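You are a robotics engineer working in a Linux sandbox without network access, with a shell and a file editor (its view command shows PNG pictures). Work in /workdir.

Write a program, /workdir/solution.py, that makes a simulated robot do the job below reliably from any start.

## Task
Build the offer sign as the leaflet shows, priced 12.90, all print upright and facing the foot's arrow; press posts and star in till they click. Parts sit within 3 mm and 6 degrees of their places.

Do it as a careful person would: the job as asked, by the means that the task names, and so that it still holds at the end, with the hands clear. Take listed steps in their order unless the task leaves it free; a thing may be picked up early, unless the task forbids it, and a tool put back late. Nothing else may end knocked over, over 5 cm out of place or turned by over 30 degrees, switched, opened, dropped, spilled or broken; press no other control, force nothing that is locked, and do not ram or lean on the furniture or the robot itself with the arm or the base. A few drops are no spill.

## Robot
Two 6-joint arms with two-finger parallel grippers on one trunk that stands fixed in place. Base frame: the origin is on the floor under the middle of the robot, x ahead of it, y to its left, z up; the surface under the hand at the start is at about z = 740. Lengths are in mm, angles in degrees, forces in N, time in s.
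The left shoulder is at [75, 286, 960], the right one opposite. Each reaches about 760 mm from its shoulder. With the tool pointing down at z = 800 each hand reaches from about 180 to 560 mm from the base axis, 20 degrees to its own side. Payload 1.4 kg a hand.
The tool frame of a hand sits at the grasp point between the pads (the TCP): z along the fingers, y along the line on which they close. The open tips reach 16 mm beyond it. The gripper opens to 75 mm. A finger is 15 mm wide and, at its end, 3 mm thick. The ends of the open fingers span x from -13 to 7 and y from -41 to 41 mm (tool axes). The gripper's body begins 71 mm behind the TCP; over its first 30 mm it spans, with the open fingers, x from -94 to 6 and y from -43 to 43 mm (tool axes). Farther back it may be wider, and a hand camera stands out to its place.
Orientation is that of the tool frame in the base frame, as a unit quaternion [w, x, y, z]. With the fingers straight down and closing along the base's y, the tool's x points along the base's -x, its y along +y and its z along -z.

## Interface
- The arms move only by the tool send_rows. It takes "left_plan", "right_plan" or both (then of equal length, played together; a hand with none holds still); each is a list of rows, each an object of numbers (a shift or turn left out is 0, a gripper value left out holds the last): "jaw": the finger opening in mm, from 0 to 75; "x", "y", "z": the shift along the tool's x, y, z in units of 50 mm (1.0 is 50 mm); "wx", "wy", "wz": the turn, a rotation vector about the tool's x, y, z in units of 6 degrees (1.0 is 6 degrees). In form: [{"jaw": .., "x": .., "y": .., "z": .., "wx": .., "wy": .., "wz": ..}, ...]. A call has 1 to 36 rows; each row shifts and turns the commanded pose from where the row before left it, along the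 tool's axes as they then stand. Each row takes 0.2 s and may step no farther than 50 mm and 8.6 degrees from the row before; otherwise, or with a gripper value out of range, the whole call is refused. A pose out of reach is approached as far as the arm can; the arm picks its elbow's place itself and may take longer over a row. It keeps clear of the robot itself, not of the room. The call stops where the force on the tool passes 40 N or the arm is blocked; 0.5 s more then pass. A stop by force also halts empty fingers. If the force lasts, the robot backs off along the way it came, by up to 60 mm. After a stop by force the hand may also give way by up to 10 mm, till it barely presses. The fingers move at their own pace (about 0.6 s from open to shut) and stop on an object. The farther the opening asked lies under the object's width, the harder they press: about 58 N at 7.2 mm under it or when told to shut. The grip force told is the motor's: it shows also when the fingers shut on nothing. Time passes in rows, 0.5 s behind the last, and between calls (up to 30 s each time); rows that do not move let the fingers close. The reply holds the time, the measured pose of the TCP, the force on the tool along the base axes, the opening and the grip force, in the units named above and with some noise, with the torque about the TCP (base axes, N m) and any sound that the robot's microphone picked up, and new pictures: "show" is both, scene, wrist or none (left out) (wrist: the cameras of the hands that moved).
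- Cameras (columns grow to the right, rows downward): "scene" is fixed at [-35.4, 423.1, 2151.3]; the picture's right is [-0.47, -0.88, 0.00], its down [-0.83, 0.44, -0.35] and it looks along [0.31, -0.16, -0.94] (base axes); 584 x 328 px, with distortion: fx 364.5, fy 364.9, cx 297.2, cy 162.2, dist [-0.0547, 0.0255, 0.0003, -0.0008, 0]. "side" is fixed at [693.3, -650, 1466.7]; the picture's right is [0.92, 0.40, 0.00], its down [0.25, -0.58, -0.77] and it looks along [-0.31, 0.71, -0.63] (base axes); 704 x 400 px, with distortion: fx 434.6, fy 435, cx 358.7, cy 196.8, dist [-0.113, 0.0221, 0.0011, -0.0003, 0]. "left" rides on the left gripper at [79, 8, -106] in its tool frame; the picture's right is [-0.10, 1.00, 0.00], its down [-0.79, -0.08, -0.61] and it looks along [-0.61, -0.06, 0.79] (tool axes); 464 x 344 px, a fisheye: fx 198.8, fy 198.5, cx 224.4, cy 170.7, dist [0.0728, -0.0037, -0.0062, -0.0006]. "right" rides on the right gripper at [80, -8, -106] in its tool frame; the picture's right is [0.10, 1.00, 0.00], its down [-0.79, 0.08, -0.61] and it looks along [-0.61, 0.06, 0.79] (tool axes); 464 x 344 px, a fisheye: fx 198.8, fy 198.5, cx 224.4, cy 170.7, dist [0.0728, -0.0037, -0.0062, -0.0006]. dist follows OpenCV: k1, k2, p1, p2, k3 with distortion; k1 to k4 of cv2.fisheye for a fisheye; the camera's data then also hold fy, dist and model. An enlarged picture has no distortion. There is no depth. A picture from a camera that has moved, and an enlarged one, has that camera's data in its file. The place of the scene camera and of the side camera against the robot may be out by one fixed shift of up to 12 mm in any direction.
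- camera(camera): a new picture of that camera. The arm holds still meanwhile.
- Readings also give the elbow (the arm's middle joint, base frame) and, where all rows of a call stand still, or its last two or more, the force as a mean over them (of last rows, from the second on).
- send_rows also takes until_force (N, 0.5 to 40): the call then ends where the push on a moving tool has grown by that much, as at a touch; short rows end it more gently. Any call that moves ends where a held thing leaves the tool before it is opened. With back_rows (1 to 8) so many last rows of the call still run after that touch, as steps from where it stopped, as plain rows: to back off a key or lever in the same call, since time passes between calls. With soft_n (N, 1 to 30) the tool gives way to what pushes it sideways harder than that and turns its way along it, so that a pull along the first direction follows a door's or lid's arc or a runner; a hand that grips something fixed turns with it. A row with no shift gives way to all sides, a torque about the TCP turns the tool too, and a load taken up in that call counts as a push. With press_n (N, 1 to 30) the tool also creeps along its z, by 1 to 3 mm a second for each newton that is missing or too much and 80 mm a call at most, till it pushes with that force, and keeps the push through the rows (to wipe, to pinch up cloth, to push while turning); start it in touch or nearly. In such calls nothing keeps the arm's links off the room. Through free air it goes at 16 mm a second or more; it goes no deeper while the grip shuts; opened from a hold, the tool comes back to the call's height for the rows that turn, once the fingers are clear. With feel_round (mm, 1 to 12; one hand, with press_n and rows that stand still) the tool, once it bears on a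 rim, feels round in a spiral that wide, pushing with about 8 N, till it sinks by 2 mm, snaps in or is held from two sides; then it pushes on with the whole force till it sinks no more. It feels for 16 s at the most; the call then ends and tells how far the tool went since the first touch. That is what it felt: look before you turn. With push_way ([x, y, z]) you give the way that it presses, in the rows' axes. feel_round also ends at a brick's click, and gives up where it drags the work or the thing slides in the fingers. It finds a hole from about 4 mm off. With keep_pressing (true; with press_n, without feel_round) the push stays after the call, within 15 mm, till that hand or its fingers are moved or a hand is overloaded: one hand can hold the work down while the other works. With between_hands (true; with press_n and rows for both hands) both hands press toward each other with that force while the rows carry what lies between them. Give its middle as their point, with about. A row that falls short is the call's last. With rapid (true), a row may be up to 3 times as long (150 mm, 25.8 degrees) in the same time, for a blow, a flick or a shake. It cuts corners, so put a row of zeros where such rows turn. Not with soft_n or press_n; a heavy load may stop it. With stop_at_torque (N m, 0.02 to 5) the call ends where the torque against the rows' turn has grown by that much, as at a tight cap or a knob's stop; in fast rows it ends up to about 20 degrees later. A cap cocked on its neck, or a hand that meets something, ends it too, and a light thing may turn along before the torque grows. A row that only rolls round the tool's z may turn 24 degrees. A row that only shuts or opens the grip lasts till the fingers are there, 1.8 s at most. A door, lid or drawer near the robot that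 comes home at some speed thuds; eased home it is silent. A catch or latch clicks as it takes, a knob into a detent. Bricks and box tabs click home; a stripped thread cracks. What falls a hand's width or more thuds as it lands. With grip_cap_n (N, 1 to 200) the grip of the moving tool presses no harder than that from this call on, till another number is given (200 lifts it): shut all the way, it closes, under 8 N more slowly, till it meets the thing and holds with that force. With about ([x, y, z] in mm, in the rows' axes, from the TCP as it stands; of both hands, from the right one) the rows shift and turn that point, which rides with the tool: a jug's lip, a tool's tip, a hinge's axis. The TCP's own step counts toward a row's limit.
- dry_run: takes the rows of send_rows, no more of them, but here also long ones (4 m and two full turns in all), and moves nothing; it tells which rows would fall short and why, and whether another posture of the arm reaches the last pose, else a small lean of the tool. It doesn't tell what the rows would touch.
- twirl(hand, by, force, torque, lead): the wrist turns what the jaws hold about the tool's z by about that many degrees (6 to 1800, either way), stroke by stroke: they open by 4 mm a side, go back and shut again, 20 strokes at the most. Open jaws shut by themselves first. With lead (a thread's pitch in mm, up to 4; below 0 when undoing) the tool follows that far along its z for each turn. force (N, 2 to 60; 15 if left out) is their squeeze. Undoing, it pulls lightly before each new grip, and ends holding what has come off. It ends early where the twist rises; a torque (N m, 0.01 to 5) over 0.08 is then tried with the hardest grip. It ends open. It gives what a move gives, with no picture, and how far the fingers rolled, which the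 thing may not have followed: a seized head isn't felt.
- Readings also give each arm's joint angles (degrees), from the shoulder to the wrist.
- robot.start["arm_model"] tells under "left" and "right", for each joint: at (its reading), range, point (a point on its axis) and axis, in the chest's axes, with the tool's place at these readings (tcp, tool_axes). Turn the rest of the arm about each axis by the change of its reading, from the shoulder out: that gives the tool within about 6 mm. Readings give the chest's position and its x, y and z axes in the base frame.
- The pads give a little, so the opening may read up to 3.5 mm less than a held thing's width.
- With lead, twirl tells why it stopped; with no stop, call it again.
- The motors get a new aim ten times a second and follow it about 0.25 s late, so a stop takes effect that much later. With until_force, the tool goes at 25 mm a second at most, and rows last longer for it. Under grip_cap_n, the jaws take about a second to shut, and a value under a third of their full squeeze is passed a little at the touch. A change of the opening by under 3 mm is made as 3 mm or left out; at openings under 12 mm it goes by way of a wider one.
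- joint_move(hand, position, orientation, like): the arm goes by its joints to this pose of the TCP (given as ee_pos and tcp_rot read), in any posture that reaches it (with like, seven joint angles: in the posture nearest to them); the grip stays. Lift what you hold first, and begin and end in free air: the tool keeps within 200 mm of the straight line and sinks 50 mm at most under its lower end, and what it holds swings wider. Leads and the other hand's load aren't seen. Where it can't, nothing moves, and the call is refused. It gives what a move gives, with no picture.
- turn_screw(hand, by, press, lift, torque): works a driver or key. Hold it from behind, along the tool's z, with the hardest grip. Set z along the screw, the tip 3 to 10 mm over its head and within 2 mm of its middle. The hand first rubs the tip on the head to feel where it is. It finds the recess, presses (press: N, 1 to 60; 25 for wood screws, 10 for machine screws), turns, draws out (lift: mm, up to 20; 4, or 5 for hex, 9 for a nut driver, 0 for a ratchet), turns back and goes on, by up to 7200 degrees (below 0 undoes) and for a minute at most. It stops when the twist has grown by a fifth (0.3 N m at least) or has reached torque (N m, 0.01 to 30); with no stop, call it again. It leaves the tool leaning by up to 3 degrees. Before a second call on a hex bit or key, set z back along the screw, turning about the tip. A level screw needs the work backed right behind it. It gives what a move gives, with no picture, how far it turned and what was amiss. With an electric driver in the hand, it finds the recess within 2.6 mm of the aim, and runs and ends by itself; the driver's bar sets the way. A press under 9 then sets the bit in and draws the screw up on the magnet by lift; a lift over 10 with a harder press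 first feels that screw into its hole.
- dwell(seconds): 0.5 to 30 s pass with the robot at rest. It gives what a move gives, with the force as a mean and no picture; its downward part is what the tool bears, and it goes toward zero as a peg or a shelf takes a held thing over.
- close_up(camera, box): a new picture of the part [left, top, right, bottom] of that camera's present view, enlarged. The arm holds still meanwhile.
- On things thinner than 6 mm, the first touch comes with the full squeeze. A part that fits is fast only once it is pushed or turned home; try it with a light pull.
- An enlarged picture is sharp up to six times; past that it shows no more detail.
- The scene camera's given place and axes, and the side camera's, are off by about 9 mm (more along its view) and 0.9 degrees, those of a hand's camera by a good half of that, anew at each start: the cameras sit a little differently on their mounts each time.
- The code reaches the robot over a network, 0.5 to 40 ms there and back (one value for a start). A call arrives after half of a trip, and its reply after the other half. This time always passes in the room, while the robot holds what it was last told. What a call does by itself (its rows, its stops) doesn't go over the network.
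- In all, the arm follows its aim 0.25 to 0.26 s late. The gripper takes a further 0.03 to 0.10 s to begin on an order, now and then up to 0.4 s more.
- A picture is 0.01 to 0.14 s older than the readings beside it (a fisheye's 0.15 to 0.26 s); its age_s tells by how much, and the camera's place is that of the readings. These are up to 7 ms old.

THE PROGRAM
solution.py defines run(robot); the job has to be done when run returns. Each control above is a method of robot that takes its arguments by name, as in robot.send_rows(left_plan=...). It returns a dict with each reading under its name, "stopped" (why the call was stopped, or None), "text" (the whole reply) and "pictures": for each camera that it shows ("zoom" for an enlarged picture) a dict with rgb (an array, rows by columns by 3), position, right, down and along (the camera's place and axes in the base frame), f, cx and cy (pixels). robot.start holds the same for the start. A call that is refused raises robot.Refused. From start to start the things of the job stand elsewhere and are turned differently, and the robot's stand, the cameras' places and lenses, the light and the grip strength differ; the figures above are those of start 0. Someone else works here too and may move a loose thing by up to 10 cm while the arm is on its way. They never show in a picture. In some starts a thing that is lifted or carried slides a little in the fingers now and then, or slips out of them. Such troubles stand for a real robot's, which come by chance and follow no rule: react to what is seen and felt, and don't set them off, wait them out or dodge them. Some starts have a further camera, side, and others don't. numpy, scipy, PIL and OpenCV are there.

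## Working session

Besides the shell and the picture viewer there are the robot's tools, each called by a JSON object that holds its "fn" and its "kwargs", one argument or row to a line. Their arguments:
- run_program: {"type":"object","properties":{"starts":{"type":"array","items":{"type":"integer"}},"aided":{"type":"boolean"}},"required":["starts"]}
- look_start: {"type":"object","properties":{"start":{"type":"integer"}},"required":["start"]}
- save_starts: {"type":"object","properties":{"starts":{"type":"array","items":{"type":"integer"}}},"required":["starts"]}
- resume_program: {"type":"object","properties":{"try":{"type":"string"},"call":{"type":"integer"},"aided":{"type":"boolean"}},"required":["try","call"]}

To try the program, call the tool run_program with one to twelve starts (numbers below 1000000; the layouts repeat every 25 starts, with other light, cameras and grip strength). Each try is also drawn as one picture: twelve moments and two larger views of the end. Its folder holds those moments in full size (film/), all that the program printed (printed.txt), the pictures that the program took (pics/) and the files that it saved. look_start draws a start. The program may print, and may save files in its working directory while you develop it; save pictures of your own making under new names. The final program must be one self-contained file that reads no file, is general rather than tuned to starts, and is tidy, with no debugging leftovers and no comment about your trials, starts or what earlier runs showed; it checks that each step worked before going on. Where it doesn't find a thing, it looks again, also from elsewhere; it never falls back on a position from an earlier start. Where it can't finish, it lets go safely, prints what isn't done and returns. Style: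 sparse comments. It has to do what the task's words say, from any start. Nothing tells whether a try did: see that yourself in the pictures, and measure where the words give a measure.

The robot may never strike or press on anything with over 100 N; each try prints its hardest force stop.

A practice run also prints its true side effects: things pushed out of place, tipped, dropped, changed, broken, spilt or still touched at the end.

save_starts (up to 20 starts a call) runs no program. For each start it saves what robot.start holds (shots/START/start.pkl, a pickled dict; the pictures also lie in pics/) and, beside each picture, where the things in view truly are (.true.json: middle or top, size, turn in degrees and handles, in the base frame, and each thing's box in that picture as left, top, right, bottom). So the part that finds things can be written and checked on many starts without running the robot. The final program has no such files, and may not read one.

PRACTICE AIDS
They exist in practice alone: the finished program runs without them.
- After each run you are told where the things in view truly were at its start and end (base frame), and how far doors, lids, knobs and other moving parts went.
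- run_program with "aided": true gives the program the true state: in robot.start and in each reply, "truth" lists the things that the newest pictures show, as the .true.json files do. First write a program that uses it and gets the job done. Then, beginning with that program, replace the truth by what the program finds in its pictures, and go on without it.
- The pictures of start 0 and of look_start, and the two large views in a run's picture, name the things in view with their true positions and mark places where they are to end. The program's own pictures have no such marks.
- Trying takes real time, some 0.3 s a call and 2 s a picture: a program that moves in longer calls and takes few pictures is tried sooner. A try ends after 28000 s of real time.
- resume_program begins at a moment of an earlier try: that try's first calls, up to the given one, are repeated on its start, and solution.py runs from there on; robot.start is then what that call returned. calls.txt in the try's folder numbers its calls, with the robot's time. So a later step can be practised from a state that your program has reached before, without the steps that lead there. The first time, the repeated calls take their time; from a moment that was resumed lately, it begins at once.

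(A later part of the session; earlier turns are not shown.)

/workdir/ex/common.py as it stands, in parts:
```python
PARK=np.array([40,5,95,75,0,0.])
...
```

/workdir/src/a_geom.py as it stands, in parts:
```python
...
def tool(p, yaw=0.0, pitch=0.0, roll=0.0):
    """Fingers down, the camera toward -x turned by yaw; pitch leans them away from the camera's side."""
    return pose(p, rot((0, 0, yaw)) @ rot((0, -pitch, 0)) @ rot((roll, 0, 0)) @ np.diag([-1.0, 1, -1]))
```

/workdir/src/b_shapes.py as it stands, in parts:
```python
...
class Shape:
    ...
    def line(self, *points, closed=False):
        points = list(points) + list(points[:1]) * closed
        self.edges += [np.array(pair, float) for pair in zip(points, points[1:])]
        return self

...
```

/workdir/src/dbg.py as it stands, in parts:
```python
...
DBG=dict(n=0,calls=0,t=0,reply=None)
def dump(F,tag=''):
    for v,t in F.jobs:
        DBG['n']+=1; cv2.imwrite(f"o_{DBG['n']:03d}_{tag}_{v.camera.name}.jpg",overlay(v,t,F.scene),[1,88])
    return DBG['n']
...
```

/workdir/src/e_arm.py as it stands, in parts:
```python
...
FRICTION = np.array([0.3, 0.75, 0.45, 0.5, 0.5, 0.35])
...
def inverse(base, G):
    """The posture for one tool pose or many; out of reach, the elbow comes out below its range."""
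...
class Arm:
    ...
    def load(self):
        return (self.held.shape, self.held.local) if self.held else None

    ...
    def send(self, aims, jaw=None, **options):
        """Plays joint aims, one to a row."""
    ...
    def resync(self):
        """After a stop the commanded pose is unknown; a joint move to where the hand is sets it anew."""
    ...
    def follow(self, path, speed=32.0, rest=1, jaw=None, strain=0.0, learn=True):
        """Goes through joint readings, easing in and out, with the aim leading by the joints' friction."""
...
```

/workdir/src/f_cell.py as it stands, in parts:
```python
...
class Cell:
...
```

```bash
cd /workdir; cat src/e_arm.py src/f_cell.py
```

```text
# ---------------------------------------------------------------- the arms

LINKS = [((0, 0, 0), 2), ((20, 0, 0), 1), ((0, 0, 264), 1), ((-60, 0, 245), 1), ((0, 0, 74), 0), ((0, 0, 0), 2)]
GRASP_POINT = shift(44, 0, 166.5)
LOW, HIGH = np.array([-100, -70, 24, -85, -84, -115]), np.array([100, 110, 160, 85, 84, 115])
STIFFNESS = np.array([80, 80, 80, 10, 10, 10]) * DEG
FRICTION = np.array([0.3, 0.75, 0.45, 0.5, 0.5, 0.35])
JOINT_DOUBT = (0.5, 1.0, 1.0, 2.5, 1.6, 3.0)
PLAY = np.array([1.0, 1.0, 1.0, 0.3, 0.3, 0.25])


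def spin(axis, angles):
    M = np.tile(np.eye(4), np.shape(angles) + (1, 1))
    i, j = (axis + 1) % 3, (axis + 2) % 3
    M[..., i, i] = M[..., j, j] = np.cos(angles * DEG)
    M[..., j, i], M[..., i, j] = np.sin(angles * DEG), -np.sin(angles * DEG)
    return M


def forward(base, q):
    """The poses of the six links and of the tool, for one posture or many."""
    poses = [base]
    for k, (offset, axis) in enumerate(LINKS):
        poses.append(poses[-1] @ shift(*offset) @ spin(axis, q[..., k]))
    return poses[1:] + [poses[-1] @ GRASP_POINT]


def inverse(base, G):
    """The posture for one tool pose or many; out of reach, the elbow comes out below its range."""
    W = inv(base) @ G @ inv(GRASP_POINT)
    heading = np.arctan2(W[..., 1, 3], W[..., 0, 3]) / DEG
    W = spin(2, -heading) @ W
    lean = np.arctan2(W[..., 0, 2], W[..., 2, 2]) % (2 * np.pi)
    out, up = W[..., 0, 3] - 20 - 74 * np.sin(lean), W[..., 2, 3] - 74 * np.cos(lean)
    upper, lower = 264, np.hypot(60, 245)
    bend = np.arccos(np.clip((out ** 2 + up ** 2 - upper ** 2 - lower ** 2) / (2 * upper * lower), -1, 1))
    shoulder = np.arctan2(out, up) - np.arctan2(lower * np.sin(bend), upper + lower * np.cos(bend))
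    elbow = bend + np.arctan2(60, 245)
    wrist = lean - shoulder - elbow, -np.arcsin(W[..., 1, 2]), np.arctan2(W[..., 1, 0], W[..., 1, 1])
    return np.stack([heading * DEG, shoulder, elbow, *wrist], axis=-1) / DEG


def sag(q):
    """How far the joints give under the arm's weight beyond what the motors read."""
    a = q * DEG
    lean = a[..., 1:4].sum(-1)
    return np.stack([0 * lean, 0.65 * np.sin(a[..., 1]), 0 * lean, 0.85 * np.sin(lean),
                     0.3 * np.sin(a[..., 4]) * np.cos(lean), 0 * lean], axis=-1)


def room(q):
    """Degrees left to the nearest joint limit."""
    return np.minimum(q - LOW, HIGH - q).min(-1)


def beads(a, b, radius, gap=None):
    count = int(np.ceil(norm(np.subtract(b, a)) / (gap or radius))) + 1
    return np.c_[np.linspace(a, b, count), np.full(count, radius)]


def hand_beads(opening):
    """Balls that fill the hand, in the tool's axes."""
    rows = [(14, -8, 1.8), (8, -12, 2.2), (1, -17, 2.8), (-7, -24, 3.5), (-16, -32, 5), (-27, -44, 7.5), (-40, -66, 10.5), (-54, -92, 13)]
    balls = [beads((-44, 0, -105), (-44, 0, -165), 31), beads((-82, 0, -100), (-82, 0, -115), 17),
             beads((0, 0, -118), (75, 0, -118), 9, 14), [(88, 4, -118, 19), (88, -4, -118, 19)]]
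    for side in (1, -1):
        for z, back, r in rows:
            y = side * (opening / 2 + r)
            balls.append(beads((5.5 - r, y, z), (back + r, y, z), r, max(1.5 * r, 5.5)))
        for y in np.linspace(8, max(opening / 2 + 28, 38), 3):
            balls.append(beads((-9, side * y, -77), (-79, side * y, -77), 17, 24))
    return np.concatenate(balls)


LINK_BEADS = {1: beads((0, 0, 130), (0, 0, 264), 42), 2: beads((-45, 0, 20), (-60, 0, 245), 42),
              3: np.array([(0, 0, 30, 45), (-45, 0, 45, 36), (-50, 0, 74, 38)], float)}


def part_beads(shape):
    balls = []
    for middle, half in shape.boxes:
        r = min(half.min(), 12)
        axes = [np.linspace(r - h, h - r, int(np.ceil((h - r) / 7)) + 1) for h in half]
        balls += [(*(middle + p), r) for p in itertools.product(*axes)]
    return np.array(balls)


def read_pose(reply, side):
    w, x, y, z = reply[side + '_tcp_rot']
    return pose(reply[side + '_ee_pos'], Rotation.from_quat([x, y, z, w]).as_matrix())


def camera_pose(picture):
    axes = np.array([picture['right'], picture['down'], picture['along']], float).T
    return pose(picture['position'], Rotation.from_matrix(axes).as_matrix())


class Arm:
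    """One arm: its readings, the chain of frames that tells where the hand truly is, and its motion."""

    def __init__(self, cell, side):
        self.cell, self.side, self.held = cell, side, None
        start, belief = cell.robot.start, cell.belief
        chest = pose(start['chest position'], np.array(start['chest axes'], float).T)
        self.base = chest @ shift(*start['arm_model'][side]['point'][0][:2])
        self.root, self.joints = Frame('root', self.base), []
        belief.loosen(self.root, (11, 5, 5, 0, 0, 0))
        for (offset, axis), doubt in zip(LINKS, JOINT_DOUBT):
            self.joints.append(Frame('joint', shift(*offset), parent=([self.root] + self.joints)[-1]))
            belief.loosen(self.joints[-1], np.eye(6)[3 + axis] * doubt)
        self.hand = Frame('hand', GRASP_POINT, PALM, self.joints[-1])
        self.fingers = [Frame('finger', np.eye(4), shape, self.hand) for shape in FINGERS]
        self.aim = read_pose(start, side)
        self.lens = start['pictures'][side]
        self.camera = Frame(side, inv(self.aim) @ camera_pose(self.lens), parent=self.hand)
        belief.loosen(self.camera, (4, 4, 4, 0.4, 0.4, 0.4))
        self.q, self.angles, self.bias, self.lost = np.zeros(6), np.zeros(6), np.zeros(6), True
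        self.read(start)

    def read(self, reply):
        self.reading = read_pose(reply, self.side)
        self.opening, self.force = reply[self.side + '_gripper_width'], np.array(reply[self.side + '_ft_force'])
        q = inverse(self.base, self.reading)
        for joint, (_, axis), change in zip(self.joints, LINKS, q + sag(q) - self.angles):
            joint.local = joint.local @ spin(axis, change)
        travel = max(np.abs(q - self.q).max() - 0.25, 0)
        self.q, self.angles = q, q + sag(q)
        keep = np.exp(-travel / 20)
        self.hand.local = blend(GRASP_POINT, self.hand.local, keep)
        self.cell.belief.loosen(self.hand, PLAY * np.sqrt(1 - keep ** 2), keep)
        for finger, side in zip(self.fingers, (1, -1)):
            finger.local = shift(y=side * self.opening / 2)

    def offsets(self):
        return np.array([rotvec(joint.local[:3, :3] @ spin(axis, -angle)[:3, :3])[axis]
                         for joint, (_, axis), angle in zip(self.joints, LINKS, self.angles)])

    def links(self, q):
        poses = forward(self.root.local, q + sag(q) + self.offsets())
        return poses[:6] + [poses[5] @ self.hand.local]

    def posture(self, G):
        """The readings at which the hand truly lies at G."""
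        q = inverse(self.root.local, G @ inv(self.hand.local) @ GRASP_POINT) - self.offsets()
        return q - sag(q)

    def balls(self, q, opening=None, load=None):
        """Middles and radii of balls that fill the arm, and a load (shape, pose in the hand), in each posture."""
        groups = {**LINK_BEADS, 6: hand_beads(self.opening if opening is None else opening)}
        if load:
            balls = part_beads(load[0])
            groups[6] = np.r_[groups[6], np.c_[apply(load[1], balls[:, :3]), balls[:, 3]]]
        links = self.links(np.atleast_2d(q))
        middles = [b[:, :3] @ links[k][:, :3, :3].transpose(0, 2, 1) + links[k][:, None, :3, 3] for k, b in groups.items()]
        return np.concatenate(middles, axis=1).astype(np.float32), np.concatenate([b[:, 3] for b in groups.values()])

    def load(self):
        return (self.held.shape, self.held.local) if self.held else None

    def lead(self):
        return inverse(self.base, self.aim) - self.q

    def strain(self, force, point, torque=(0, 0, 0)):
        """How far the aim must lead each joint for the hand to exert a force at a point."""
        links = self.links(self.q)
        return np.array([M[:3, axis] @ (cross(point - M[:3, 3], np.asarray(force, float)) / 1000 + torque)
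                         for M, (_, axis) in zip(links, LINKS)]) / STIFFNESS

    def send(self, aims, jaw=None, **options):
        """Plays joint aims, one to a row."""
        rows = []
        for goal in forward(self.base, np.clip(aims, LOW - 2.5, HIGH + 2.5))[-1]:
            d = delta(self.aim, goal)
            for left in range(int(max(norm(d[:3]) / 48, norm(d[3:]) / 8.3)) + 1, 0, -1):
                d = delta(self.aim, goal) / left
                rows.append(dict(zip(('x', 'y', 'z', 'wx', 'wy', 'wz'), (d / [50, 50, 50, 6, 6, 6]).tolist())))
                self.aim = self.aim @ step(d)
        if jaw is not None:
            rows[0]['jaw'] = float(jaw)
        for k in range(0, len(rows), 36):
            reply = self.cell.call('send_rows', **{self.side + '_plan': rows[k:k + 36]}, **options)
            if reply['stopped'] or options:
                self.aim, self.lost = self.reading @ delta_aim(self), True
            if reply['stopped']:
                return False
        return True

    def resync(self):
        """After a stop the commanded pose is unknown; a joint move to where the hand is sets it anew."""
        M = forward(self.base, self.q + self.bias)[-1]
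        x, y, z, w = Rotation.from_matrix(M[:3, :3]).as_quat()
        try:
            self.cell.call('joint_move', hand=self.side, position=M[:3, 3].tolist(), orientation=[w, x, y, z])
            self.aim, self.lost = M, False
        except self.cell.robot.Refused:
            pass

    def follow(self, path, speed=32.0, rest=1, jaw=None, strain=0.0, learn=True):
        """Goes through joint readings, easing in and out, with the aim leading by the joints' friction."""
        Q = np.vstack([self.q, path])
        Q = np.concatenate([np.linspace(a, b, 2 + int(np.abs(b - a).max()))[k > 0:] for k, (a, b) in enumerate(zip(Q, Q[1:]))])
        tips = forward(self.base, Q)[-1][:, :3, 3]
        way = np.r_[0, np.cumsum(np.maximum(np.linalg.norm(np.diff(tips, axis=0), axis=1), 5 * np.abs(np.diff(Q, axis=0)).max(1)) + 1e-6)]
        count = int(way[-1] / speed + np.sqrt(way[-1] / 12)) + 1
        pace = np.minimum(np.minimum(np.arange(count) + 1, count - np.arange(count)), 4)
        points = np.stack([np.interp(np.cumsum(pace) / pace.sum() * way[-1], way, Q[:, k]) for k in range(6)], axis=1)
        lead, aims = self.lead() - self.bias - self.strained, []
        for change, q, share in zip(np.diff(points, axis=0, prepend=[self.q]), points, np.arange(1, count + 1) / count):
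            lead = np.clip(lead + 4 * change, -FRICTION, FRICTION)
            aims.append(q + self.bias + lead + self.strained * (1 - share) + strain * share)
        self.strained = strain
        done = self.send(aims + aims[-1:] * rest, jaw)
        if done and learn:
            self.bias = self.bias + np.clip(0.6 * (Q[-1] - self.q), -1.5, 1.5) * (np.abs(lead) > 0.99 * FRICTION)
        return done

    strained = 0.0


def delta_aim(arm):
    return inv(arm.reading) @ forward(arm.base, arm.q + arm.bias)[-1]

# ---------------------------------------------------------------- the work place: pictures, clearance, routes

class Trouble(Exception):
    """A step did not work out."""


def lens_curve(lens):
    """Distances from the axis in a pinhole picture and, for each, in this camera's own."""
    k = lens['dist']
    if lens.get('model') == 'fisheye':
        t = np.linspace(0, 1.45, 300)
        return np.tan(t), t * np.polyval([k[3], k[2], k[1], k[0], 1], t ** 2)
    r = np.linspace(0, 1.2, 300)
    return r, r * np.polyval([k[1], k[0], 1], r ** 2)


def rescale(xy, source, target):
    r = np.linalg.norm(xy, axis=-1, keepdims=True) + 1e-9
    return xy / r * np.interp(r, source, target)


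def zoom_box(lens, points, least):
    """The box of the camera's picture whose enlargement shows these points (in the camera's axes)."""
    xy = np.clip(points[:, :2] / np.maximum(points[:, 2:], 10), -1.5, 1.5)
    middle, half = (xy.max(0) + xy.min(0)) / 2, np.maximum(np.ptp(xy, axis=0) / 2, least)
    want = np.array([middle - half, middle + half])
    straight, bent = lens_curve(lens)
    centre, size = np.array([lens['cx'], lens['cy']]), np.array(lens['rgb'].shape[1::-1])
    box = rescale(want, straight, bent)
    for _ in range(6):
        got = rescale(np.array(list(itertools.product(*box.T))), bent, straight)
        box = box + rescale(want, straight, bent) - rescale(np.array([got.min(0), got.max(0)]), straight, bent)
    low, high = box * lens['f'] + centre
    low = np.clip(np.floor(low), 0, size - 12)
    return [int(v) for v in (*low, *np.clip(np.ceil(high), low + 12, size))]


def around(point, radius):
    return np.asarray(point, float) + radius * np.r_[np.eye(3), -np.eye(3)]


def outline(*frames):
    return np.concatenate([apply(f.pose, np.concatenate(f.shape.corners)) for f in frames])


def box_gap(P, M, boxes):
    local = apply(inv(M), P).astype(np.float32)
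    gaps = []
    for middle, half in boxes:
        x, y, z = (np.abs(local - middle.astype(np.float32)) - half.astype(np.float32)).T
        outside = np.sqrt(np.maximum(x, 0) ** 2 + np.maximum(y, 0) ** 2 + np.maximum(z, 0) ** 2)
        gaps.append(outside + np.minimum(np.maximum(np.maximum(x, y), z), 0))
    return np.min(gaps, axis=0)


class Cell:
    def __init__(self, robot):
        self.robot, self.belief, self.things, self.clicks = robot, Belief(), [], 0
        self.rng = np.random.default_rng(1)
        self.left, self.right = self.arms = Arm(self, 'left'), Arm(self, 'right')
        self.lens = robot.start['pictures']['scene']
        self.camera = Frame('scene', camera_pose(self.lens))
        self.belief.loosen(self.camera, (7, 7, 10, 0.7, 0.7, 0.7))

    def call(self, name, **arguments):
        reply = getattr(self.robot, name)(**arguments)
        if 'left_ee_pos' in reply:
            for arm in self.arms:
                arm.read(reply)
        self.clicks += 'click' in reply['text'].lower()
        return reply

    def other(self, arm):
        return self.left if arm is self.right else self.right

    def scene(self):
        return self.things + [f for arm in self.arms for f in (arm.hand, *arm.fingers)]

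    def picture(self, eye, points):
        """An enlarged view of these points, from a hand's camera or (with the cell as eye) from the scene camera."""
        box = zoom_box(eye.lens, apply(inv(eye.camera.pose), points), 0.08 if eye is self else 0.17)
        return View(self.call('close_up', camera=eye.camera.name, box=box)['pictures']['zoom'], eye.camera)

    def fit(self, jobs, tries=400):
        return Fit(self.belief, jobs, self.scene(), tries)

    def clearance(self, arm, q, opening=None, load=None, things=None, alone=False, reach=60):
        """For each posture, the room round the arm and its load; the larger balls get a wider berth."""
        P, r = arm.balls(q, opening, load)
        r = np.where(r > 12.5, r * 1.2, r)
        gap = (P[..., 2] - TABLE).ravel()
        flat_points = P.reshape(-1, 3)
        for thing in self.things if things is None else things:
            if thing is not arm.held and thing.shape.boxes:
                corners = outline(thing)
                near = np.flatnonzero(np.all((flat_points > corners.min(0) - reach - 50) & (flat_points < corners.max(0) + reach + 50), axis=1))
                if len(near):
                    gap[near] = np.minimum(gap[near], box_gap(flat_points[near], thing.pose, thing.shape.boxes))
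        gap = np.minimum(gap, box_gap(flat_points, np.eye(4), STAND.boxes))
        gap = (gap.reshape(P.shape[:2]) - r).min(1)
        if not alone:
            other = self.other(arm)
            gap = np.minimum(gap, apart(P, r, *other.balls(other.q)))
        return np.minimum(gap, reach)

    def route(self, arm, goal, opening=None, margin=22):
        """Postures that lead to the goal clear of everything, or None."""
        def gaps(q):
            return self.clearance(arm, q, opening, arm.load())

        def distance(a, b):
            return np.linalg.norm((a - b) * [7, 7, 5, 3, 3, 2], axis=-1)

        ends = np.array([arm.q, goal])
        tight = np.minimum(gaps(ends), margin) - 1.5

        def free(a, b):
            q = np.linspace(a, b, int(distance(a, b) / 14) + 2)
            return np.all(gaps(q) > np.minimum((tight[:, None] + 0.15 * distance(q, ends[:, None])).min(0), margin))

        if free(*ends):
            return [goal]
        hands = arm.links(ends)[-1]
        raised = np.concatenate([arm.posture(shift(z=z) @ hands) for z in (40, 90, 150)])
        for count in (150, 500):
            mix = self.rng.uniform(0, 1, (count, 1))
            loose = ends[0] * mix + ends[1] * (1 - mix) + self.rng.normal([0, -14, -4, -8, 0, 0], [14, 18, 18, 22, 18, 18], (count, 6))
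            nodes = np.r_[raised, np.clip(loose, LOW, HIGH)]
            nodes = np.r_[ends, nodes[(room(nodes) >= 0) & (gaps(nodes) > margin)]]
            cost, checked = distance(nodes[:, None], nodes) + 30, set()
            for _ in range(count):
                previous = dijkstra(cost, indices=1, return_predecessors=True)[1]
                path = [0]
                while path[-1] not in (1, -9999):
                    path.append(previous[path[-1]])
                if path[-1] != 1:
                    break
                for a, b in zip(path, path[1:]):
                    if (a, b) not in checked and not free(nodes[a], nodes[b]):
                        cost[a, b] = cost[b, a] = 0
                        break
                    checked.add((a, b))
                else:
                    return list(nodes[path[1:]])
        return None

    def travel(self, arm, goal, jaw=None):
        if arm.lost:
            arm.resync()
        path = self.route(arm, goal, None if jaw is None else max(jaw, arm.opening))
        if path is None or not arm.follow(path, jaw=jaw, rest=2):
            raise Trouble(f'the {arm.side} arm found no free way')

    def glide(self, arm, G, speed=14.0, **options):
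        """Moves the hand straight to a pose."""
        here = arm.hand.pose
        count = int(norm(delta(here, G)) / 8) + 1
        path = arm.posture(np.array([blend(here, G, t) for t in np.arange(1, count + 1) / count]))
        return arm.follow(np.clip(path, LOW - 2, HIGH + 2), speed, **options)


def apart(P, r, Q, s):
    """The least gap between one set of balls, in each of its postures, and another."""
    keep, Q, s = (r > 7) | (np.arange(len(r)) % 6 == 0), Q.reshape(-1, 3), np.tile(s, len(Q))
    Q, s = Q[(s > 7) | (np.arange(len(s)) % 6 == 0)], s[(s > 7) | (np.arange(len(s)) % 6 == 0)]
    return (cdist(P[:, keep].reshape(-1, 3), Q) - s - 12).min(1).reshape(len(P), -1).__sub__(r[keep]).min(1)


STAND = Shape().block(-130, 110, -400, 400, 600, 895).block(-200, 0, -70, 70, 895, 1800)
```

```bash
cd /workdir; cat src/dbg.py ex/common.py ex/e1.py dev.py mk.py
```

```text
# ---- development only
import pickle, time
np.set_printoptions(precision=2,suppress=True,linewidth=200)
def overlay(view,targets,scene,scale=1.5,gap=5):
    e=Edges(view,targets,scene,[],gap)
    im=cv2.resize(view.rgb[:,:,::-1],None,fx=scale,fy=scale,interpolation=cv2.INTER_CUBIC)
    for u in e.uv: cv2.circle(im,tuple(np.rint(((u+.5)*scale-.5)*8).astype(int).tolist()),6,(255,0,255),-1,cv2.LINE_AA,3)
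    return im
DBG=dict(n=0,calls=0,t=0,reply=None)
def dump(F,tag=''):
    for v,t in F.jobs:
        DBG['n']+=1; cv2.imwrite(f"o_{DBG['n']:03d}_{tag}_{v.camera.name}.jpg",overlay(v,t,F.scene),[1,88])
    return DBG['n']
_call=Cell.call
def call(self,name,**a):
    r=_call(self,name,**a); DBG['calls']+=1; DBG['t']=r.get('time_s',DBG['t']); DBG['reply']=r
    extra=[l for l in r['text'].splitlines() if any(w in l.lower() for w in('sound','click','thud','short','left the','slid','slip'))]
    if r['stopped'] or extra: log('   !',name,r['stopped'],extra)
    return r
Cell.call=call
def log(*a): print(f"[{DBG['calls']} {DBG['t']:.0f}s]",*a)
def truths(cell,r):
    T={}
    for t in r.get('truth') or []: T.setdefault(t['name'],[]).append(t)
    return T
PARK=np.array([40,5,95,75,0,0.])
def setup(robot):
    c=Cell(robot)
    for arm,s in zip(c.arms,(1,-1)):
        arm.resync(); arm.follow([PARK*[s,1,1,1,1,1]],jaw=75,rest=2)
    r=c.call('camera',camera='scene'); T=truths(c,r); print(r['text'][:300],r['taken'])
    a,b=T['sign post'][:2]; T['post block']=[dict(centre=(np.array(a['centre'])+b['centre'])/2,yaw=a['yaw'])]
    a,b=T['figure nine tile'][0],T['figure seven tile'][0]; T['tile block']=[dict(centre=(np.array(a['centre'])+b['centre'])/2,yaw=a['yaw'])]
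    g=lambda n:flat(*T[n][0]['centre'][:2],T[n][0]['yaw'])
    def add(name,M,shape,parent=None):
        f=Frame(name,M,shape,parent); c.things.append(f); c.belief.loosen(f,(.5,.5,.05,.02,.02,.5) if parent is None else (.3,.3,.1,.5,.3,.3)); return f
    c.foot=add('foot',g('sign foot'),FOOT); c.rail=add('rail',g('top rail'),RAIL); c.cassette=add('cassette',g('price cassette'),CASSETTE)
    c.pb=add('pb',g('post block'),POST_BLOCK); c.tb=add('tb',g('tile block'),TILE_BLOCK); c.sb=add('sb',g('name slat'),SLAT_BLOCK)
    c.posts=[add('post',shift(x,0,8),POST,c.pb) for x in(-40,40)]; c.tiles=[add('tile',shift(x,y,8),TILE,c.tb) for y in(-32,32) for x in(-70,0,70)]
    c.name=add('name',shift(0,0,8),NAME,c.sb); c.header=add('header',shift(0,55,8),HEADER,c.sb); c.star=add('star',shift(0,-55,8),STAR,c.sb)
    for arm,s in zip(c.arms,(1,-1)):
        v=c.picture(arm,apply(arm.hand.pose,[(5,62,-50),(5,-62,-50),(-30,0,35)])); F=c.fit([(v,arm.fingers)],1500); F.accept(); log('mount',v.f,F.support(*arm.fingers),dump(F,'mount'))
        for G in [tool((330,s*230,1000),-s*20,15),tool((380,s*120,1010),-s*95,-10),tool((340,s*260,1000),s*60,5),tool((420,s*60,1030),-s*30,30)]:
            q=arm.posture(G); c.travel(arm,q); arm.send([q+arm.bias+arm.lead()*0]*2)
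            v=c.picture(arm,apply(arm.camera.pose,[(-110,-100,100),(110,30,100)])); F=c.fit([(v,c.things)],1000); F.accept()
            log(arm.side,q.round(),'err',arm.q-q,'bias',arm.bias,'sup',round(F.support(*c.things),2),'off',arm.offsets(),arm.root.local[:3,3],dump(F,'cal'))
        c.travel(arm,PARK*[s,1,1,1,1,1])
    return c
def servo(c,arm,G,tol=.6,n=10,point=(0,0,0),verbose=False):
    for i in range(n):
        e=apply(G,point)-apply(arm.hand.pose,point)
        if verbose: log('    servo',e,delta(arm.hand.pose,G)[3:],'dq',arm.posture(G)-arm.q,'lead',arm.lead(),'bias',arm.bias)
        if norm(e)<tol: break
        arm.follow([arm.posture(G)],14,rest=0)
    return i,norm(e)
def run(robot):
    c=setup(robot); arm=c.right
    for k in range(6):
        G=tool((400+c.rng.normal(0,10),-40+c.rng.normal(0,10),900+c.rng.normal(0,10)),70,10); c.travel(arm,arm.posture(G)); log('servo',servo(c,arm,G,.4,14,(0,0,50),k<2))
    # grasp the nearer socket
    best=None
    for x,yaw,pitch in itertools.product((-106,106),(0,90,180,270),(0,10,20,30,-10)):
        g=tool((x,0,30),yaw,pitch); q=arm.posture(np.array([shift(z=z)@c.foot.pose@g for z in(0,60)]))
        sc=min(room(q).min(),15)-.1*abs(pitch)+min(c.clearance(arm,q,55).min(),2)*5-.02*np.abs(q[:,5]).max()
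        if best is None or sc>best[0]: best=(sc,g,q,x,yaw,pitch)
    log(best[0],best[2:]); g=best[1]
    c.travel(arm,best[2][1],jaw=55); servo(c,arm,shift(z=60)@c.foot.pose@g,2,3)
    def look(tag):
        arm.send([arm.q+arm.lead()]*2); F=c.fit([(c.picture(arm,outline(c.foot)),[c.foot])],800); F.accept(); log(tag,F.support(c.foot),c.foot.pose[:3,3],yaw_of(c.foot.pose),dump(F,tag),truths(c,DBG['reply']).get('sign foot'))
    look('pre'); c.glide(arm,c.foot.pose@g); log(servo(c,arm,c.foot.pose@g,1,5)); look('at')
    arm.send([arm.q+arm.lead()]*6,jaw=0); log('grip',arm.opening,arm.force)
    q0=arm.q.copy()
    for F in(5,10,15,20):
        s=arm.strain((0,0,-F),arm.hand.pose[:3,3]); arm.send([q0+arm.bias+s]*4); log('press',F,s,arm.q-q0,arm.force,DBG['reply']['right_mean force'],DBG['reply']['right_torque'])
    for F in(0,5,10,15,20,0):
        s=arm.strain((0,0,F),arm.hand.pose[:3,3]); arm.send([q0+arm.bias+s]*4); log('lift',F,s,arm.q-q0,arm.hand.pose[:3,3],arm.force,DBG['reply']['right_mean force'],DBG['reply']['right_torque'])
    G=arm.hand.pose; d=np.r_[(np.array([300,-50])-G[:2,3]),0]; d/=norm(d)
    for k in range(1,9):
        goal=shift(*d*k*15)@G; c.glide(arm,goal,learn=False); log('drag',goal[:3,3]-arm.hand.pose[:3,3],delta(arm.hand.pose,goal)[3:],arm.lead(),arm.force,DBG['reply']['right_torque'],arm.opening)
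    G=goal; sg=1 if arm.q[5]>0 else -1
    for k in range(1,9):
        goal=turn(z=sg*k*6,about=G[:3,3])@G; c.glide(arm,goal,learn=False); log('turn',goal[:3,3]-arm.hand.pose[:3,3],delta(arm.hand.pose,goal)[3:],arm.lead(),arm.force,DBG['reply']['right_torque'],arm.opening)
    arm.send([arm.q+arm.bias]*3); arm.send([arm.q+arm.bias]*4,jaw=55); c.glide(arm,shift(z=70)@arm.hand.pose)
    print(truths(c,c.call('camera',camera='scene')).get('sign foot'))
import pickle,json,glob,sys,time,os
for f in sorted(glob.glob('/workdir/src/[a-z]_*.py')): exec(compile(open(f).read(),f,'exec'))
from mont import mont
np.set_printoptions(precision=2,suppress=True,linewidth=170)
def campose(p):
    R=np.array([p['right'],p['down'],p['along']],float).T; u,_,v=np.linalg.svd(R); return pose(p['position'],u@v)
def overlay(view,targets,scene,scale=2,gap=5):
    e=Edges(view,targets,scene,[],gap)
    im=cv2.resize(view.rgb[:,:,::-1],None,fx=scale,fy=scale,interpolation=cv2.INTER_CUBIC)
    for u in e.uv: cv2.circle(im,tuple(np.rint(((u+.5)*scale-.5)*8).astype(int).tolist()),6,(255,0,255),-1,cv2.LINE_AA,3)
    return im
def truth(s):
    th={}
    for f in glob.glob(f'/workdir/shots/{s}/pics/*.true.json'):
        for t in json.load(open(f))['things']: th.setdefault(t['name'],{})[tuple(t['centre'])]=t
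    return {k:list(v.values()) for k,v in th.items()}
from scipy.spatial.transform import Rotation as Rot
def rpose(r,h):
    q=r[h+'_tcp_rot']; return pose(r[h+'_ee_pos'],Rot.from_quat([q[1],q[2],q[3],q[0]]).as_matrix())
def true_scene(s):
    T=truth(s)
    if 'post block' not in T:
        a,b=T['sign post'][:2]; T['post block']=[dict(centre=(np.array(a['centre'])+b['centre'])/2,yaw=a['yaw'])]
    g=lambda n:flat(*T[n][0]['centre'][:2],T[n][0]['yaw']); c=spread(.4,.4,.05,.02,.02,.4)
    foot=Frame('foot',g('sign foot'),FOOT,cov=c); rail=Frame('rail',g('top rail'),RAIL,cov=c); cas=Frame('cas',g('price cassette'),CASSETTE,cov=c)
    pb=Frame('pb',g('post block'),POST_BLOCK,cov=c); tb=Frame('tb',g('tile block'),TILE_BLOCK,cov=c); sb=Frame('sb',g('name slat'),SLAT_BLOCK,cov=c)
    kids=[Frame('post',shift(x,0,8),POST,pb) for x in(-40,40)]+[Frame('tile',shift(x,y,8),TILE,tb) for x in(-70,0,70) for y in(-32,32)]
    kids+=[Frame('name',shift(0,0,8),NAME,sb),Frame('header',shift(0,55,8),HEADER,sb),Frame('star',shift(0,-55,8),STAR,sb)]
    return [foot,rail,cas,pb,tb,sb],kids
import sys,glob
parts=[open(f).read().rstrip('\n')+'\n' for f in sorted(glob.glob('/workdir/src/[a-z]_*.py'))]
parts+=[open('/workdir/'+f).read() for f in sys.argv[1:]]
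open('/workdir/solution.py','w').write('\n\n'.join(parts))
compile(open('/workdir/solution.py').read(),'s','exec')
```

```bash
cd /workdir; ls runs runs/010_start0 runs/010_start0/* | head -120; ls shots/0 shots/0/pics; cat shots/0/pics/000_scene.true.json | head -c 3000
```

```text
runs/010_start0/calls.txt
runs/010_start0/film.png
runs/010_start0/o_001_mount_left.jpg
runs/010_start0/o_002_cal_left.jpg
runs/010_start0/o_003_cal_left.jpg
runs/010_start0/o_004_cal_left.jpg
runs/010_start0/o_005_cal_left.jpg
runs/010_start0/o_006_mount_right.jpg
runs/010_start0/o_007_cal_right.jpg
runs/010_start0/o_008_cal_right.jpg
runs/010_start0/o_009_cal_right.jpg
runs/010_start0/o_010_cal_right.jpg
runs/010_start0/o_011_pre_right.jpg
runs/010_start0/o_012_at_right.jpg
runs/010_start0/printed.txt
runs/010_start0/solution.py

runs:
002_start1
003_start0
004_start0
005_start0
006_start0
007_start0
008_start0
008_start10
008_start5
009_start0
010_start0

runs/010_start0:
calls.txt
film
film.png
o_001_mount_left.jpg
o_002_cal_left.jpg
o_003_cal_left.jpg
o_004_cal_left.jpg
o_005_cal_left.jpg
o_006_mount_right.jpg
o_007_cal_right.jpg
o_008_cal_right.jpg
o_009_cal_right.jpg
o_010_cal_right.jpg
o_011_pre_right.jpg
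o_012_at_right.jpg
pics
printed.txt
solution.py

runs/010_start0/film:
00_0s.png
01_11s.png
02_32s.png
03_54s.png
04_71s.png
05_87s.png
06_97s.png
07_114s.png
08_134s.png
09_159s.png
10_187s.png
11_207s.png

runs/010_start0/pics:
000_left.json
000_left.png
000_right.json
000_right.png
000_scene.json
000_scene.png
000_side.json
000_side.png
007_scene.json
007_scene.png
008_zoom.json
008_zoom.png
011_zoom.json
011_zoom.png
015_zoom.json
015_zoom.png
019_zoom.json
019_zoom.png
023_zoom.json
023_zoom.png
026_zoom.json
026_zoom.png
029_zoom.json
029_zoom.png
033_zoom.json
033_zoom.png
037_zoom.json
037_zoom.png
041_zoom.json
041_zoom.png
150_zoom.json
150_zoom.png
159_zoom.json
159_zoom.png
195_scene.json
195_scene.png
shots/0:
pics
start.pkl

shots/0/pics:
000_left.json
000_left.png
000_left.true.json
000_right.json
000_right.png
000_right.true.json
000_scene.json
000_scene.png
000_scene.true.json
000_side.json
000_side.png
000_side.true.json
{"time_s": 0.0, "things": [{"name": "sign foot", "centre": [600.0, -85.0, 757.0], "size": [260.0, 90.0, 34.0], "yaw": -161.0, "tilt": 0, "foot_top_z": [740.0, 774.0], "box": [310, 82, 352, 123]}, {"name": "name slat", "centre": [457.0, 279.0, 769.0], "size": [199.0, 5.0, 42.0], "yaw": -62.0, "tilt": 0, "foot_top_z": [748.0, 790.0], "box": [264, 146, 293, 188]}, {"name": "header slat", "centre": [506.0, 306.0, 769.0], "size": [199.0, 5.0, 42.0], "yaw": -62.0, "tilt": 0, "foot_top_z": [748.0, 790.0], "box": [253, 139, 283, 181]}, {"name": "price cassette", "centre": [270.0, 434.0, 778.0], "size": [199.0, 18.0, 76.0], "yaw": -92.0, "tilt": 0, "foot_top_z": [740.0, 816.0], "box": [239, 211, 289, 239]}, {"name": "figure nine tile", "centre": [259.0, -129.0, 780.0], "size": [38.0, 5.0, 64.0], "yaw": -76.0, "tilt": 0, "foot_top_z": [748.0, 812.0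], "box": [386, 156, 396, 167]}, {"name": "figure one tile", "centre": [293.0, -265.0, 780.0], "size": [38.0, 5.0, 64.0], "yaw": -76.0, "tilt": 0, "foot_top_z": [748.0, 812.0], "box": [409, 134, 419, 146]}, {"name": "figure zero tile", "centre": [321.0, -113.0, 780.0], "size": [38.0, 5.0, 64.0], "yaw": -76.0, "tilt": 0, "foot_top_z": [748.0, 812.0], "box": [375, 145, 385, 157]}, {"name": "figure two tile", "centre": [338.0, -181.0, 780.0], "size": [38.0, 5.0, 64.0], "yaw": -76.0, "tilt": 0, "foot_top_z": [748.0, 812.0], "box": [386, 137, 394, 146]}, {"name": "top rail", "centre": [384.0, 67.0, 749.0], "size": [240.0, 22.0, 18.0], "yaw": -12.0, "tilt": 0, "foot_top_z": [740.0, 758.0], "box": [322, 134, 339, 175]}, {"name": "sign post", "centre": [521.0, -327.0, 846.0], "size": [24.0, 18.0, 197.0], "yaw": -121.0, "tilt": 0, "foot_top_z": [748.0, 945.0], "box": [399, 70, 408, 93]}, {"name": "sign post", "centre": [563.0, -258.0, 846.0], "size": [24.0, 18.0, 197.0], "yaw": -121.0, "tilt": 0, "foot_top_z": [748.0, 945.0], "box": [374, 69, 388, 95]}, {"name": "sale star", "centre": [409.0, 253.0, 788.0], "size": [68.0, 5.0, 81.0], "yaw": -62.0, "tilt": 0, "foot_top_z": [748.0, 829.0], "box": [285, 165, 296, 180]}, {"name": "figure five tile", "centre": [276.0, -197.0, 780.0], "size": [38.0, 5.0, 64.0], "yaw": -76.0, "tilt": 0, "foot_top_z": [748.0, 812.0], "box": [398, 145, 408, 156]}, {"name": "figure seven tile", "centre": [355.0, -249.0, 780.0], "size": [38.0, 5.0, 64.0], "yaw": -76.0, "tilt": 0, "foot_top_z": [748.0, 812.0], "box": [398, 124, 407, 136]}, {"name": "tile block", "centre": [307.0, -189.0, 751.0], "size": [210.0, 105.0, 22.0], "yaw": -76.0, "tilt": 0, "foot_top_z": [740.0, 762.0], "box": [369, 124, 421, 175]}, {"name": "post block", "centre": [542.0, -292.0, 757.0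], "size": [150.0, 70.0, 34.0], "yaw": -121.0, "tilt": 0, "foot_top_z": [740.0, 774.0], "box": [368, 86, 400, 104]}]}
```

View /workdir/start0/pics/000_side.png

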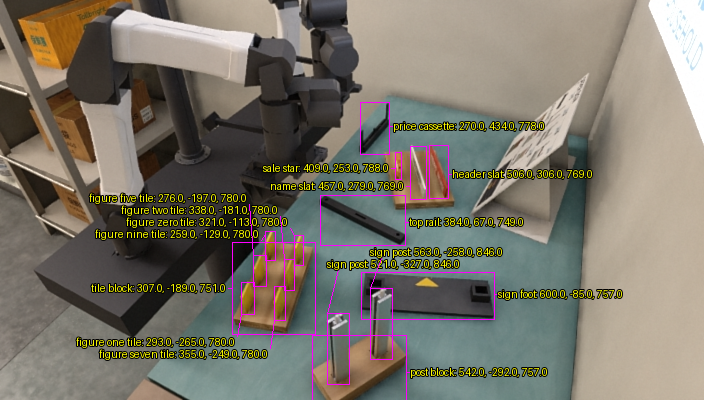

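View /workdir/start0/pics/000_scene.png

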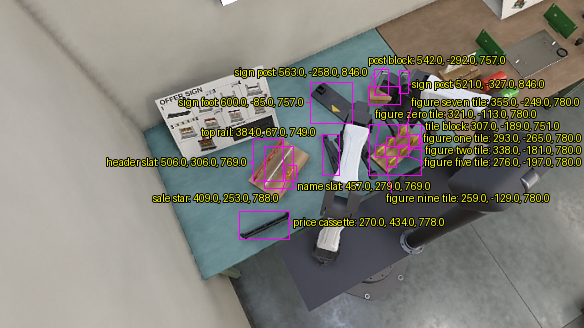

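```bash
cd /workdir; cat > ex/e2.py <<'EOF'
def run(robot):
    c=Cell(robot); arm=c.right; D={}
    arm.resync(); c.left.resync(); c.left.follow([PARK],jaw=75)
    q0=inverse(arm.base,tool((380,0,900),70,10)); arm.follow([q0],rest=2)
    def rec(tag,aims):
        arm.send(list(aims)); D.setdefault(tag,[]).append((np.array(aims[-1])-q0,arm.q-q0))
    for a in np.r_[np.arange(0,1.5,.1),np.arange(1.5,-1.5,-.1),np.arange(-1.5,1.0,.1)]: rec('ramp',[q0+a])
    for A in (1.3,2.0):
      for a in [0,.1,.2,.3,.4,.2,0,-.2,-.4,-.3,0]:
        rec('dither%.1f'%A,[q0+a+FRICTION*A*(-1)**k*(1-k/14) for k in range(12)]+[q0+a])
    for s in (1,-1,1):
      for A in np.arange(.8,3.0,.2):
        rec('pulse',[q0+s*FRICTION*A,q0,q0])
    pickle.dump(D,open('d.pkl','wb'))
EOF
python3 mk.py src/dbg.py ex/common.py ex/e2.py
```

```text
(no output)
```

{"fn": "run_program", "kwargs": {
  "starts": [0,3],
  "aided": true
}}

```text
start 0: the program ran to its end; ended at 167 s after 129 calls; force stops 0; side effects: none; picture: runs/011_start0/film.png
truly, at the start (base frame, mm): sign foot middle [600.0, -85.0, 757.0], turned -161.0 degrees; name slat middle [457.0, 279.0, 769.0], turned -62.0 degrees; header slat middle [506.0, 306.0, 769.0], turned -62.0 degrees; price cassette middle [270.0, 434.0, 778.0], turned -92.0 degrees; figure nine tile middle [259.0, -129.0, 780.0], turned -76.0 degrees; figure one tile middle [293.0, -265.0, 780.0], turned -76.0 degrees; figure zero tile middle [321.0, -113.0, 780.0], turned -76.0 degrees; figure two tile middle [338.0, -181.0, 780.0], turned -76.0 degrees; top rail middle [384.0, 67.0, 749.0], turned -12.0 degrees; sign post middle [521.0, -327.0, 846.0], turned -121.0 degrees; sign post middle [563.0, -258.0, 846.0],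 turned -121.0 degrees; sale star middle [409.0, 253.0, 788.0], turned -62.0 degrees; figure five tile middle [276.0, -197.0, 780.0], turned -76.0 degrees; figure seven tile middle [355.0, -249.0, 780.0], turned -76.0 degrees; tile block middle [307.0, -189.0, 751.0], turned -76.0 degrees; post block middle [542.0, -292.0, 757.0], turned -121.0 degrees
truly, at the end (base frame, mm): sign foot middle [600.0, -85.0, 757.0], turned -161.0 degrees; name slat middle [457.0, 279.0, 769.0], turned -62.0 degrees; header slat middle [506.0, 306.0, 769.0], turned -62.0 degrees; price cassette middle [270.0, 434.0, 778.0], turned -92.0 degrees; figure nine tile middle [259.0, -129.0, 780.0], turned -76.0 degrees; figure one tile middle [293.0, -265.0, 780.0], turned -76.0 degrees; figure zero tile middle [321.0, -113.0, 780.0], turned -76.0 degrees; figure two tile middle [338.0, -181.0, 780.0], turned -76.0 degrees; top rail middle [384.0, 67.0, 749.0], turned -12.0 degrees; sign post middle [521.0, -327.0, 846.0], turned -121.0 degrees; sign post middle [563.0, -258.0, 846.0], turned -121.0 degrees; sale star middle [409.0, 253.0, 788.0], turned -62.0 degrees; tile block middle [307.0, -189.0, 751.0], turned -76.0 degrees; figure five tile middle [276.0, -197.0, 780.0], turned -76.0 degrees; figure seven tile middle [355.0, -249.0, 780.0], turned -76.0 degrees; slat block middle [457.0, 279.0, 750.0], turned -62.0 degrees

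start 3: the program ran to its end; ended at 167 s after 129 calls; force stops 0; side effects: none; picture: runs/011_start3/film.png
truly, at the start (base frame, mm): sign foot middle [529.0, 158.0, 757.0], turned -24.0 degrees; name slat middle [547.0, 434.0, 769.0], turned -70.0 degrees; header slat middle [598.0, 452.0, 769.0], turned -70.0 degrees; price cassette middle [378.0, 407.0, 778.0], turned -76.0 degrees; figure nine tile middle [400.0, -184.0, 780.0], turned -79.0 degrees; figure one tile middle [427.0, -322.0, 780.0], turned -79.0 degrees; figure zero tile middle [463.0, -172.0, 780.0], turned -79.0 degrees; figure two tile middle [476.0, -241.0, 780.0], turned -79.0 degrees; top rail middle [637.0, -144.0, 749.0], turned -106.0 degrees; sign post middle [737.0, -314.0, 846.0], turned -99.0 degrees; sign post middle [749.0, -235.0, 846.0], turned -99.0 degrees; sale star middle [495.0, 415.0, 788.0], turned -70.0 degrees; figure five tile middle [413.0, -253.0, 780.0], turned -79.0 degrees; tile block middle [445.0, -247.0, 751.0], turned -79.0 degrees; figure seven tile middle [490.0, -309.0, 780.0], turned -79.0 degrees
truly, at the end (base frame, mm): sign foot middle [529.0, 158.0, 757.0], turned -24.0 degrees; name slat middle [547.0, 434.0, 769.0], turned -70.0 degrees; header slat middle [598.0, 452.0, 769.0], turned -70.0 degrees; price cassette middle [378.0, 407.0, 778.0], turned -76.0 degrees; figure nine tile middle [400.0, -184.0, 780.0], turned -79.0 degrees; figure one tile middle [427.0, -322.0, 780.0], turned -79.0 degrees; figure zero tile middle [463.0, -172.0, 780.0], turned -79.0 degrees; figure two tile middle [476.0, -241.0, 780.0], turned -79.0 degrees; top rail middle [637.0, -144.0, 749.0], turned -106.0 degrees; sign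 post middle [737.0, -314.0, 846.0], turned -99.0 degrees; sign post middle [749.0, -235.0, 846.0], turned -99.0 degrees; sale star middle [495.0, 415.0, 788.0], turned -70.0 degrees; figure five tile middle [413.0, -253.0, 780.0], turned -79.0 degrees; tile block middle [445.0, -247.0, 751.0], turned -79.0 degrees; figure seven tile middle [490.0, -309.0, 780.0], turned -79.0 degrees; slat block middle [547.0, 434.0, 750.0], turned -70.0 degrees
```

```bash
cd /workdir; cat > t.py <<'EOF'
import pickle,numpy as np,cv2
def plot(series,w=260,h=200,rng=None):
    im=np.full((h,w,3),255,np.uint8); allv=np.concatenate(series); lo,hi=rng or (allv.min()-.05,allv.max()+.05)
    for g in np.arange(np.ceil(lo*2)/2,hi,.5): y=int((hi-g)/(hi-lo)*h); cv2.line(im,(0,y),(w,y),(220,220,220) if g else (120,120,120))
    for s,c in zip(series,[(0,0,255),(255,0,0),(0,150,0)]):
        P=np.c_[np.linspace(3,w-3,len(s)),(hi-s)/(hi-lo)*h].astype(np.int32); cv2.polylines(im,[P],False,c,1,cv2.LINE_AA)
        for p in P: cv2.circle(im,tuple(p.tolist()),1,c,-1)
    cv2.rectangle(im,(0,0),(w-1,h-1),(0,0,0)); return im
rows=[]
A=[pickle.load(open(f'runs/011_start{s}/d.pkl','rb')) for s in (0,3)]
for t in A[0]:
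    a=[np.array(D[t]) for D in A]
    rows.append(np.hstack([plot([a[0][:,0,j],a[0][:,1,j],a[1][:,1,j]]) for j in range(6)]))
cv2.imwrite('v/a.png',np.vstack(rows))
EOF
python3 t.py
```

```text
(no output)
```

View /workdir/v/a.png

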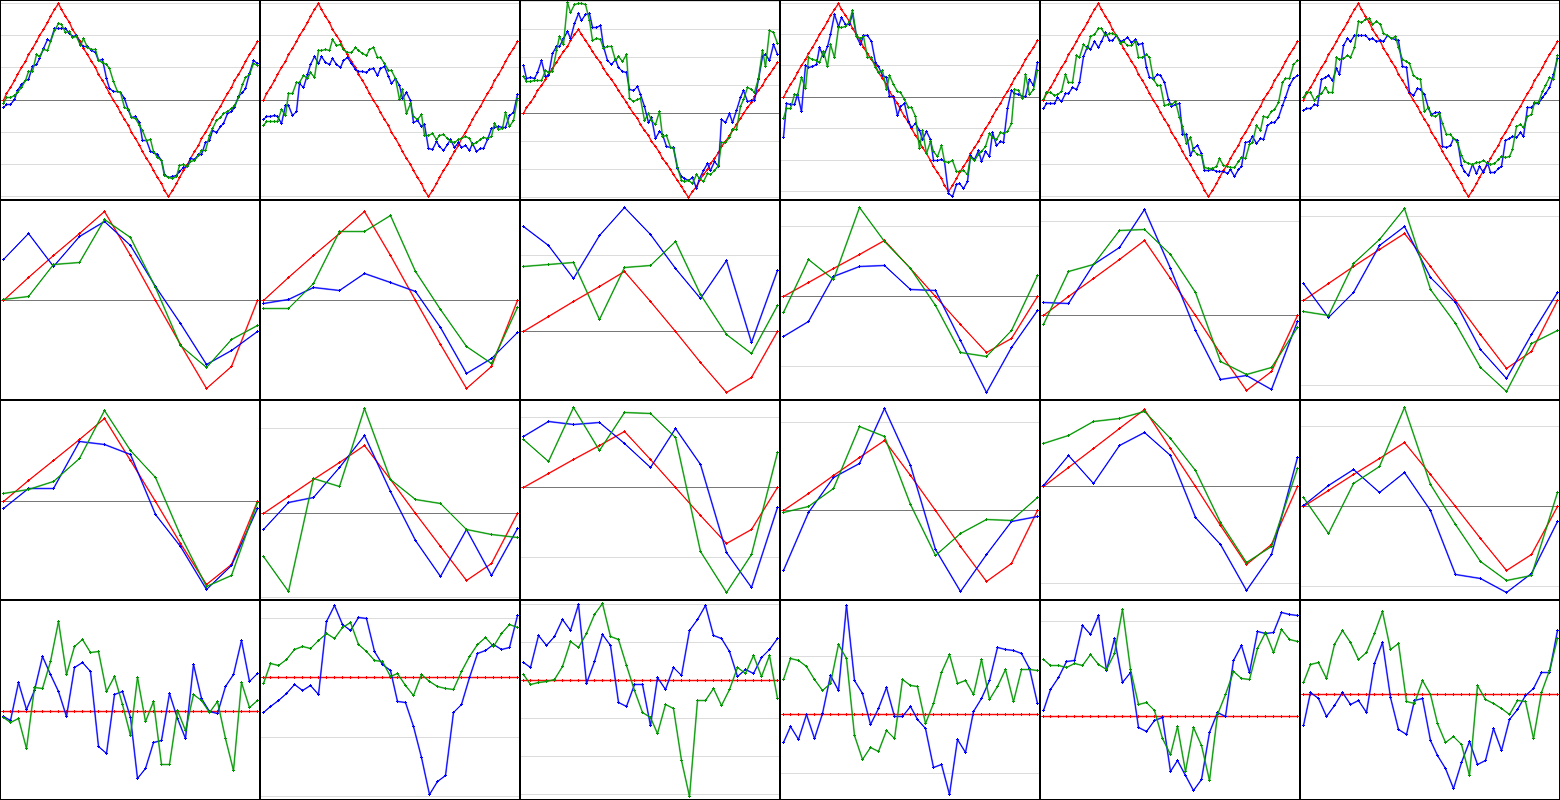

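```bash
cd /workdir; cat > ex/e2.py <<'EOF'
def run(robot):
    c=Cell(robot); arm=c.right; D={}
    arm.resync(); c.left.resync(); c.left.follow([PARK],jaw=75)
    q0=inverse(arm.base,tool((380,0,900),70,10)); arm.follow([q0],rest=2)
    def rec(tag,aims):
        arm.send(list(aims)); r=DBG['reply']; D.setdefault(tag,[]).append((np.array(aims[-1])-q0,arm.q-q0,r['right_joint angles'],r['right_ee_pos'],r['right_tcp_rot'],r['right_elbow']))
    for k in range(20): rec('still',[q0])
    for k in range(3):
        p=robot.close_up(camera='right',box=[100,100,300,300])['pictures']['zoom']; D.setdefault('pic',[]).append({k:v for k,v in p.items() if k!='rgb'})
    for a in np.r_[np.arange(0,1.5,.1),np.arange(1.5,-1.5,-.1),np.arange(-1.5,1.0,.1)]: rec('ramp',[q0+a])
    pickle.dump(D,open('d.pkl','wb'))
EOF
python3 mk.py src/dbg.py ex/common.py ex/e2.py
```

```text
(no output)
```

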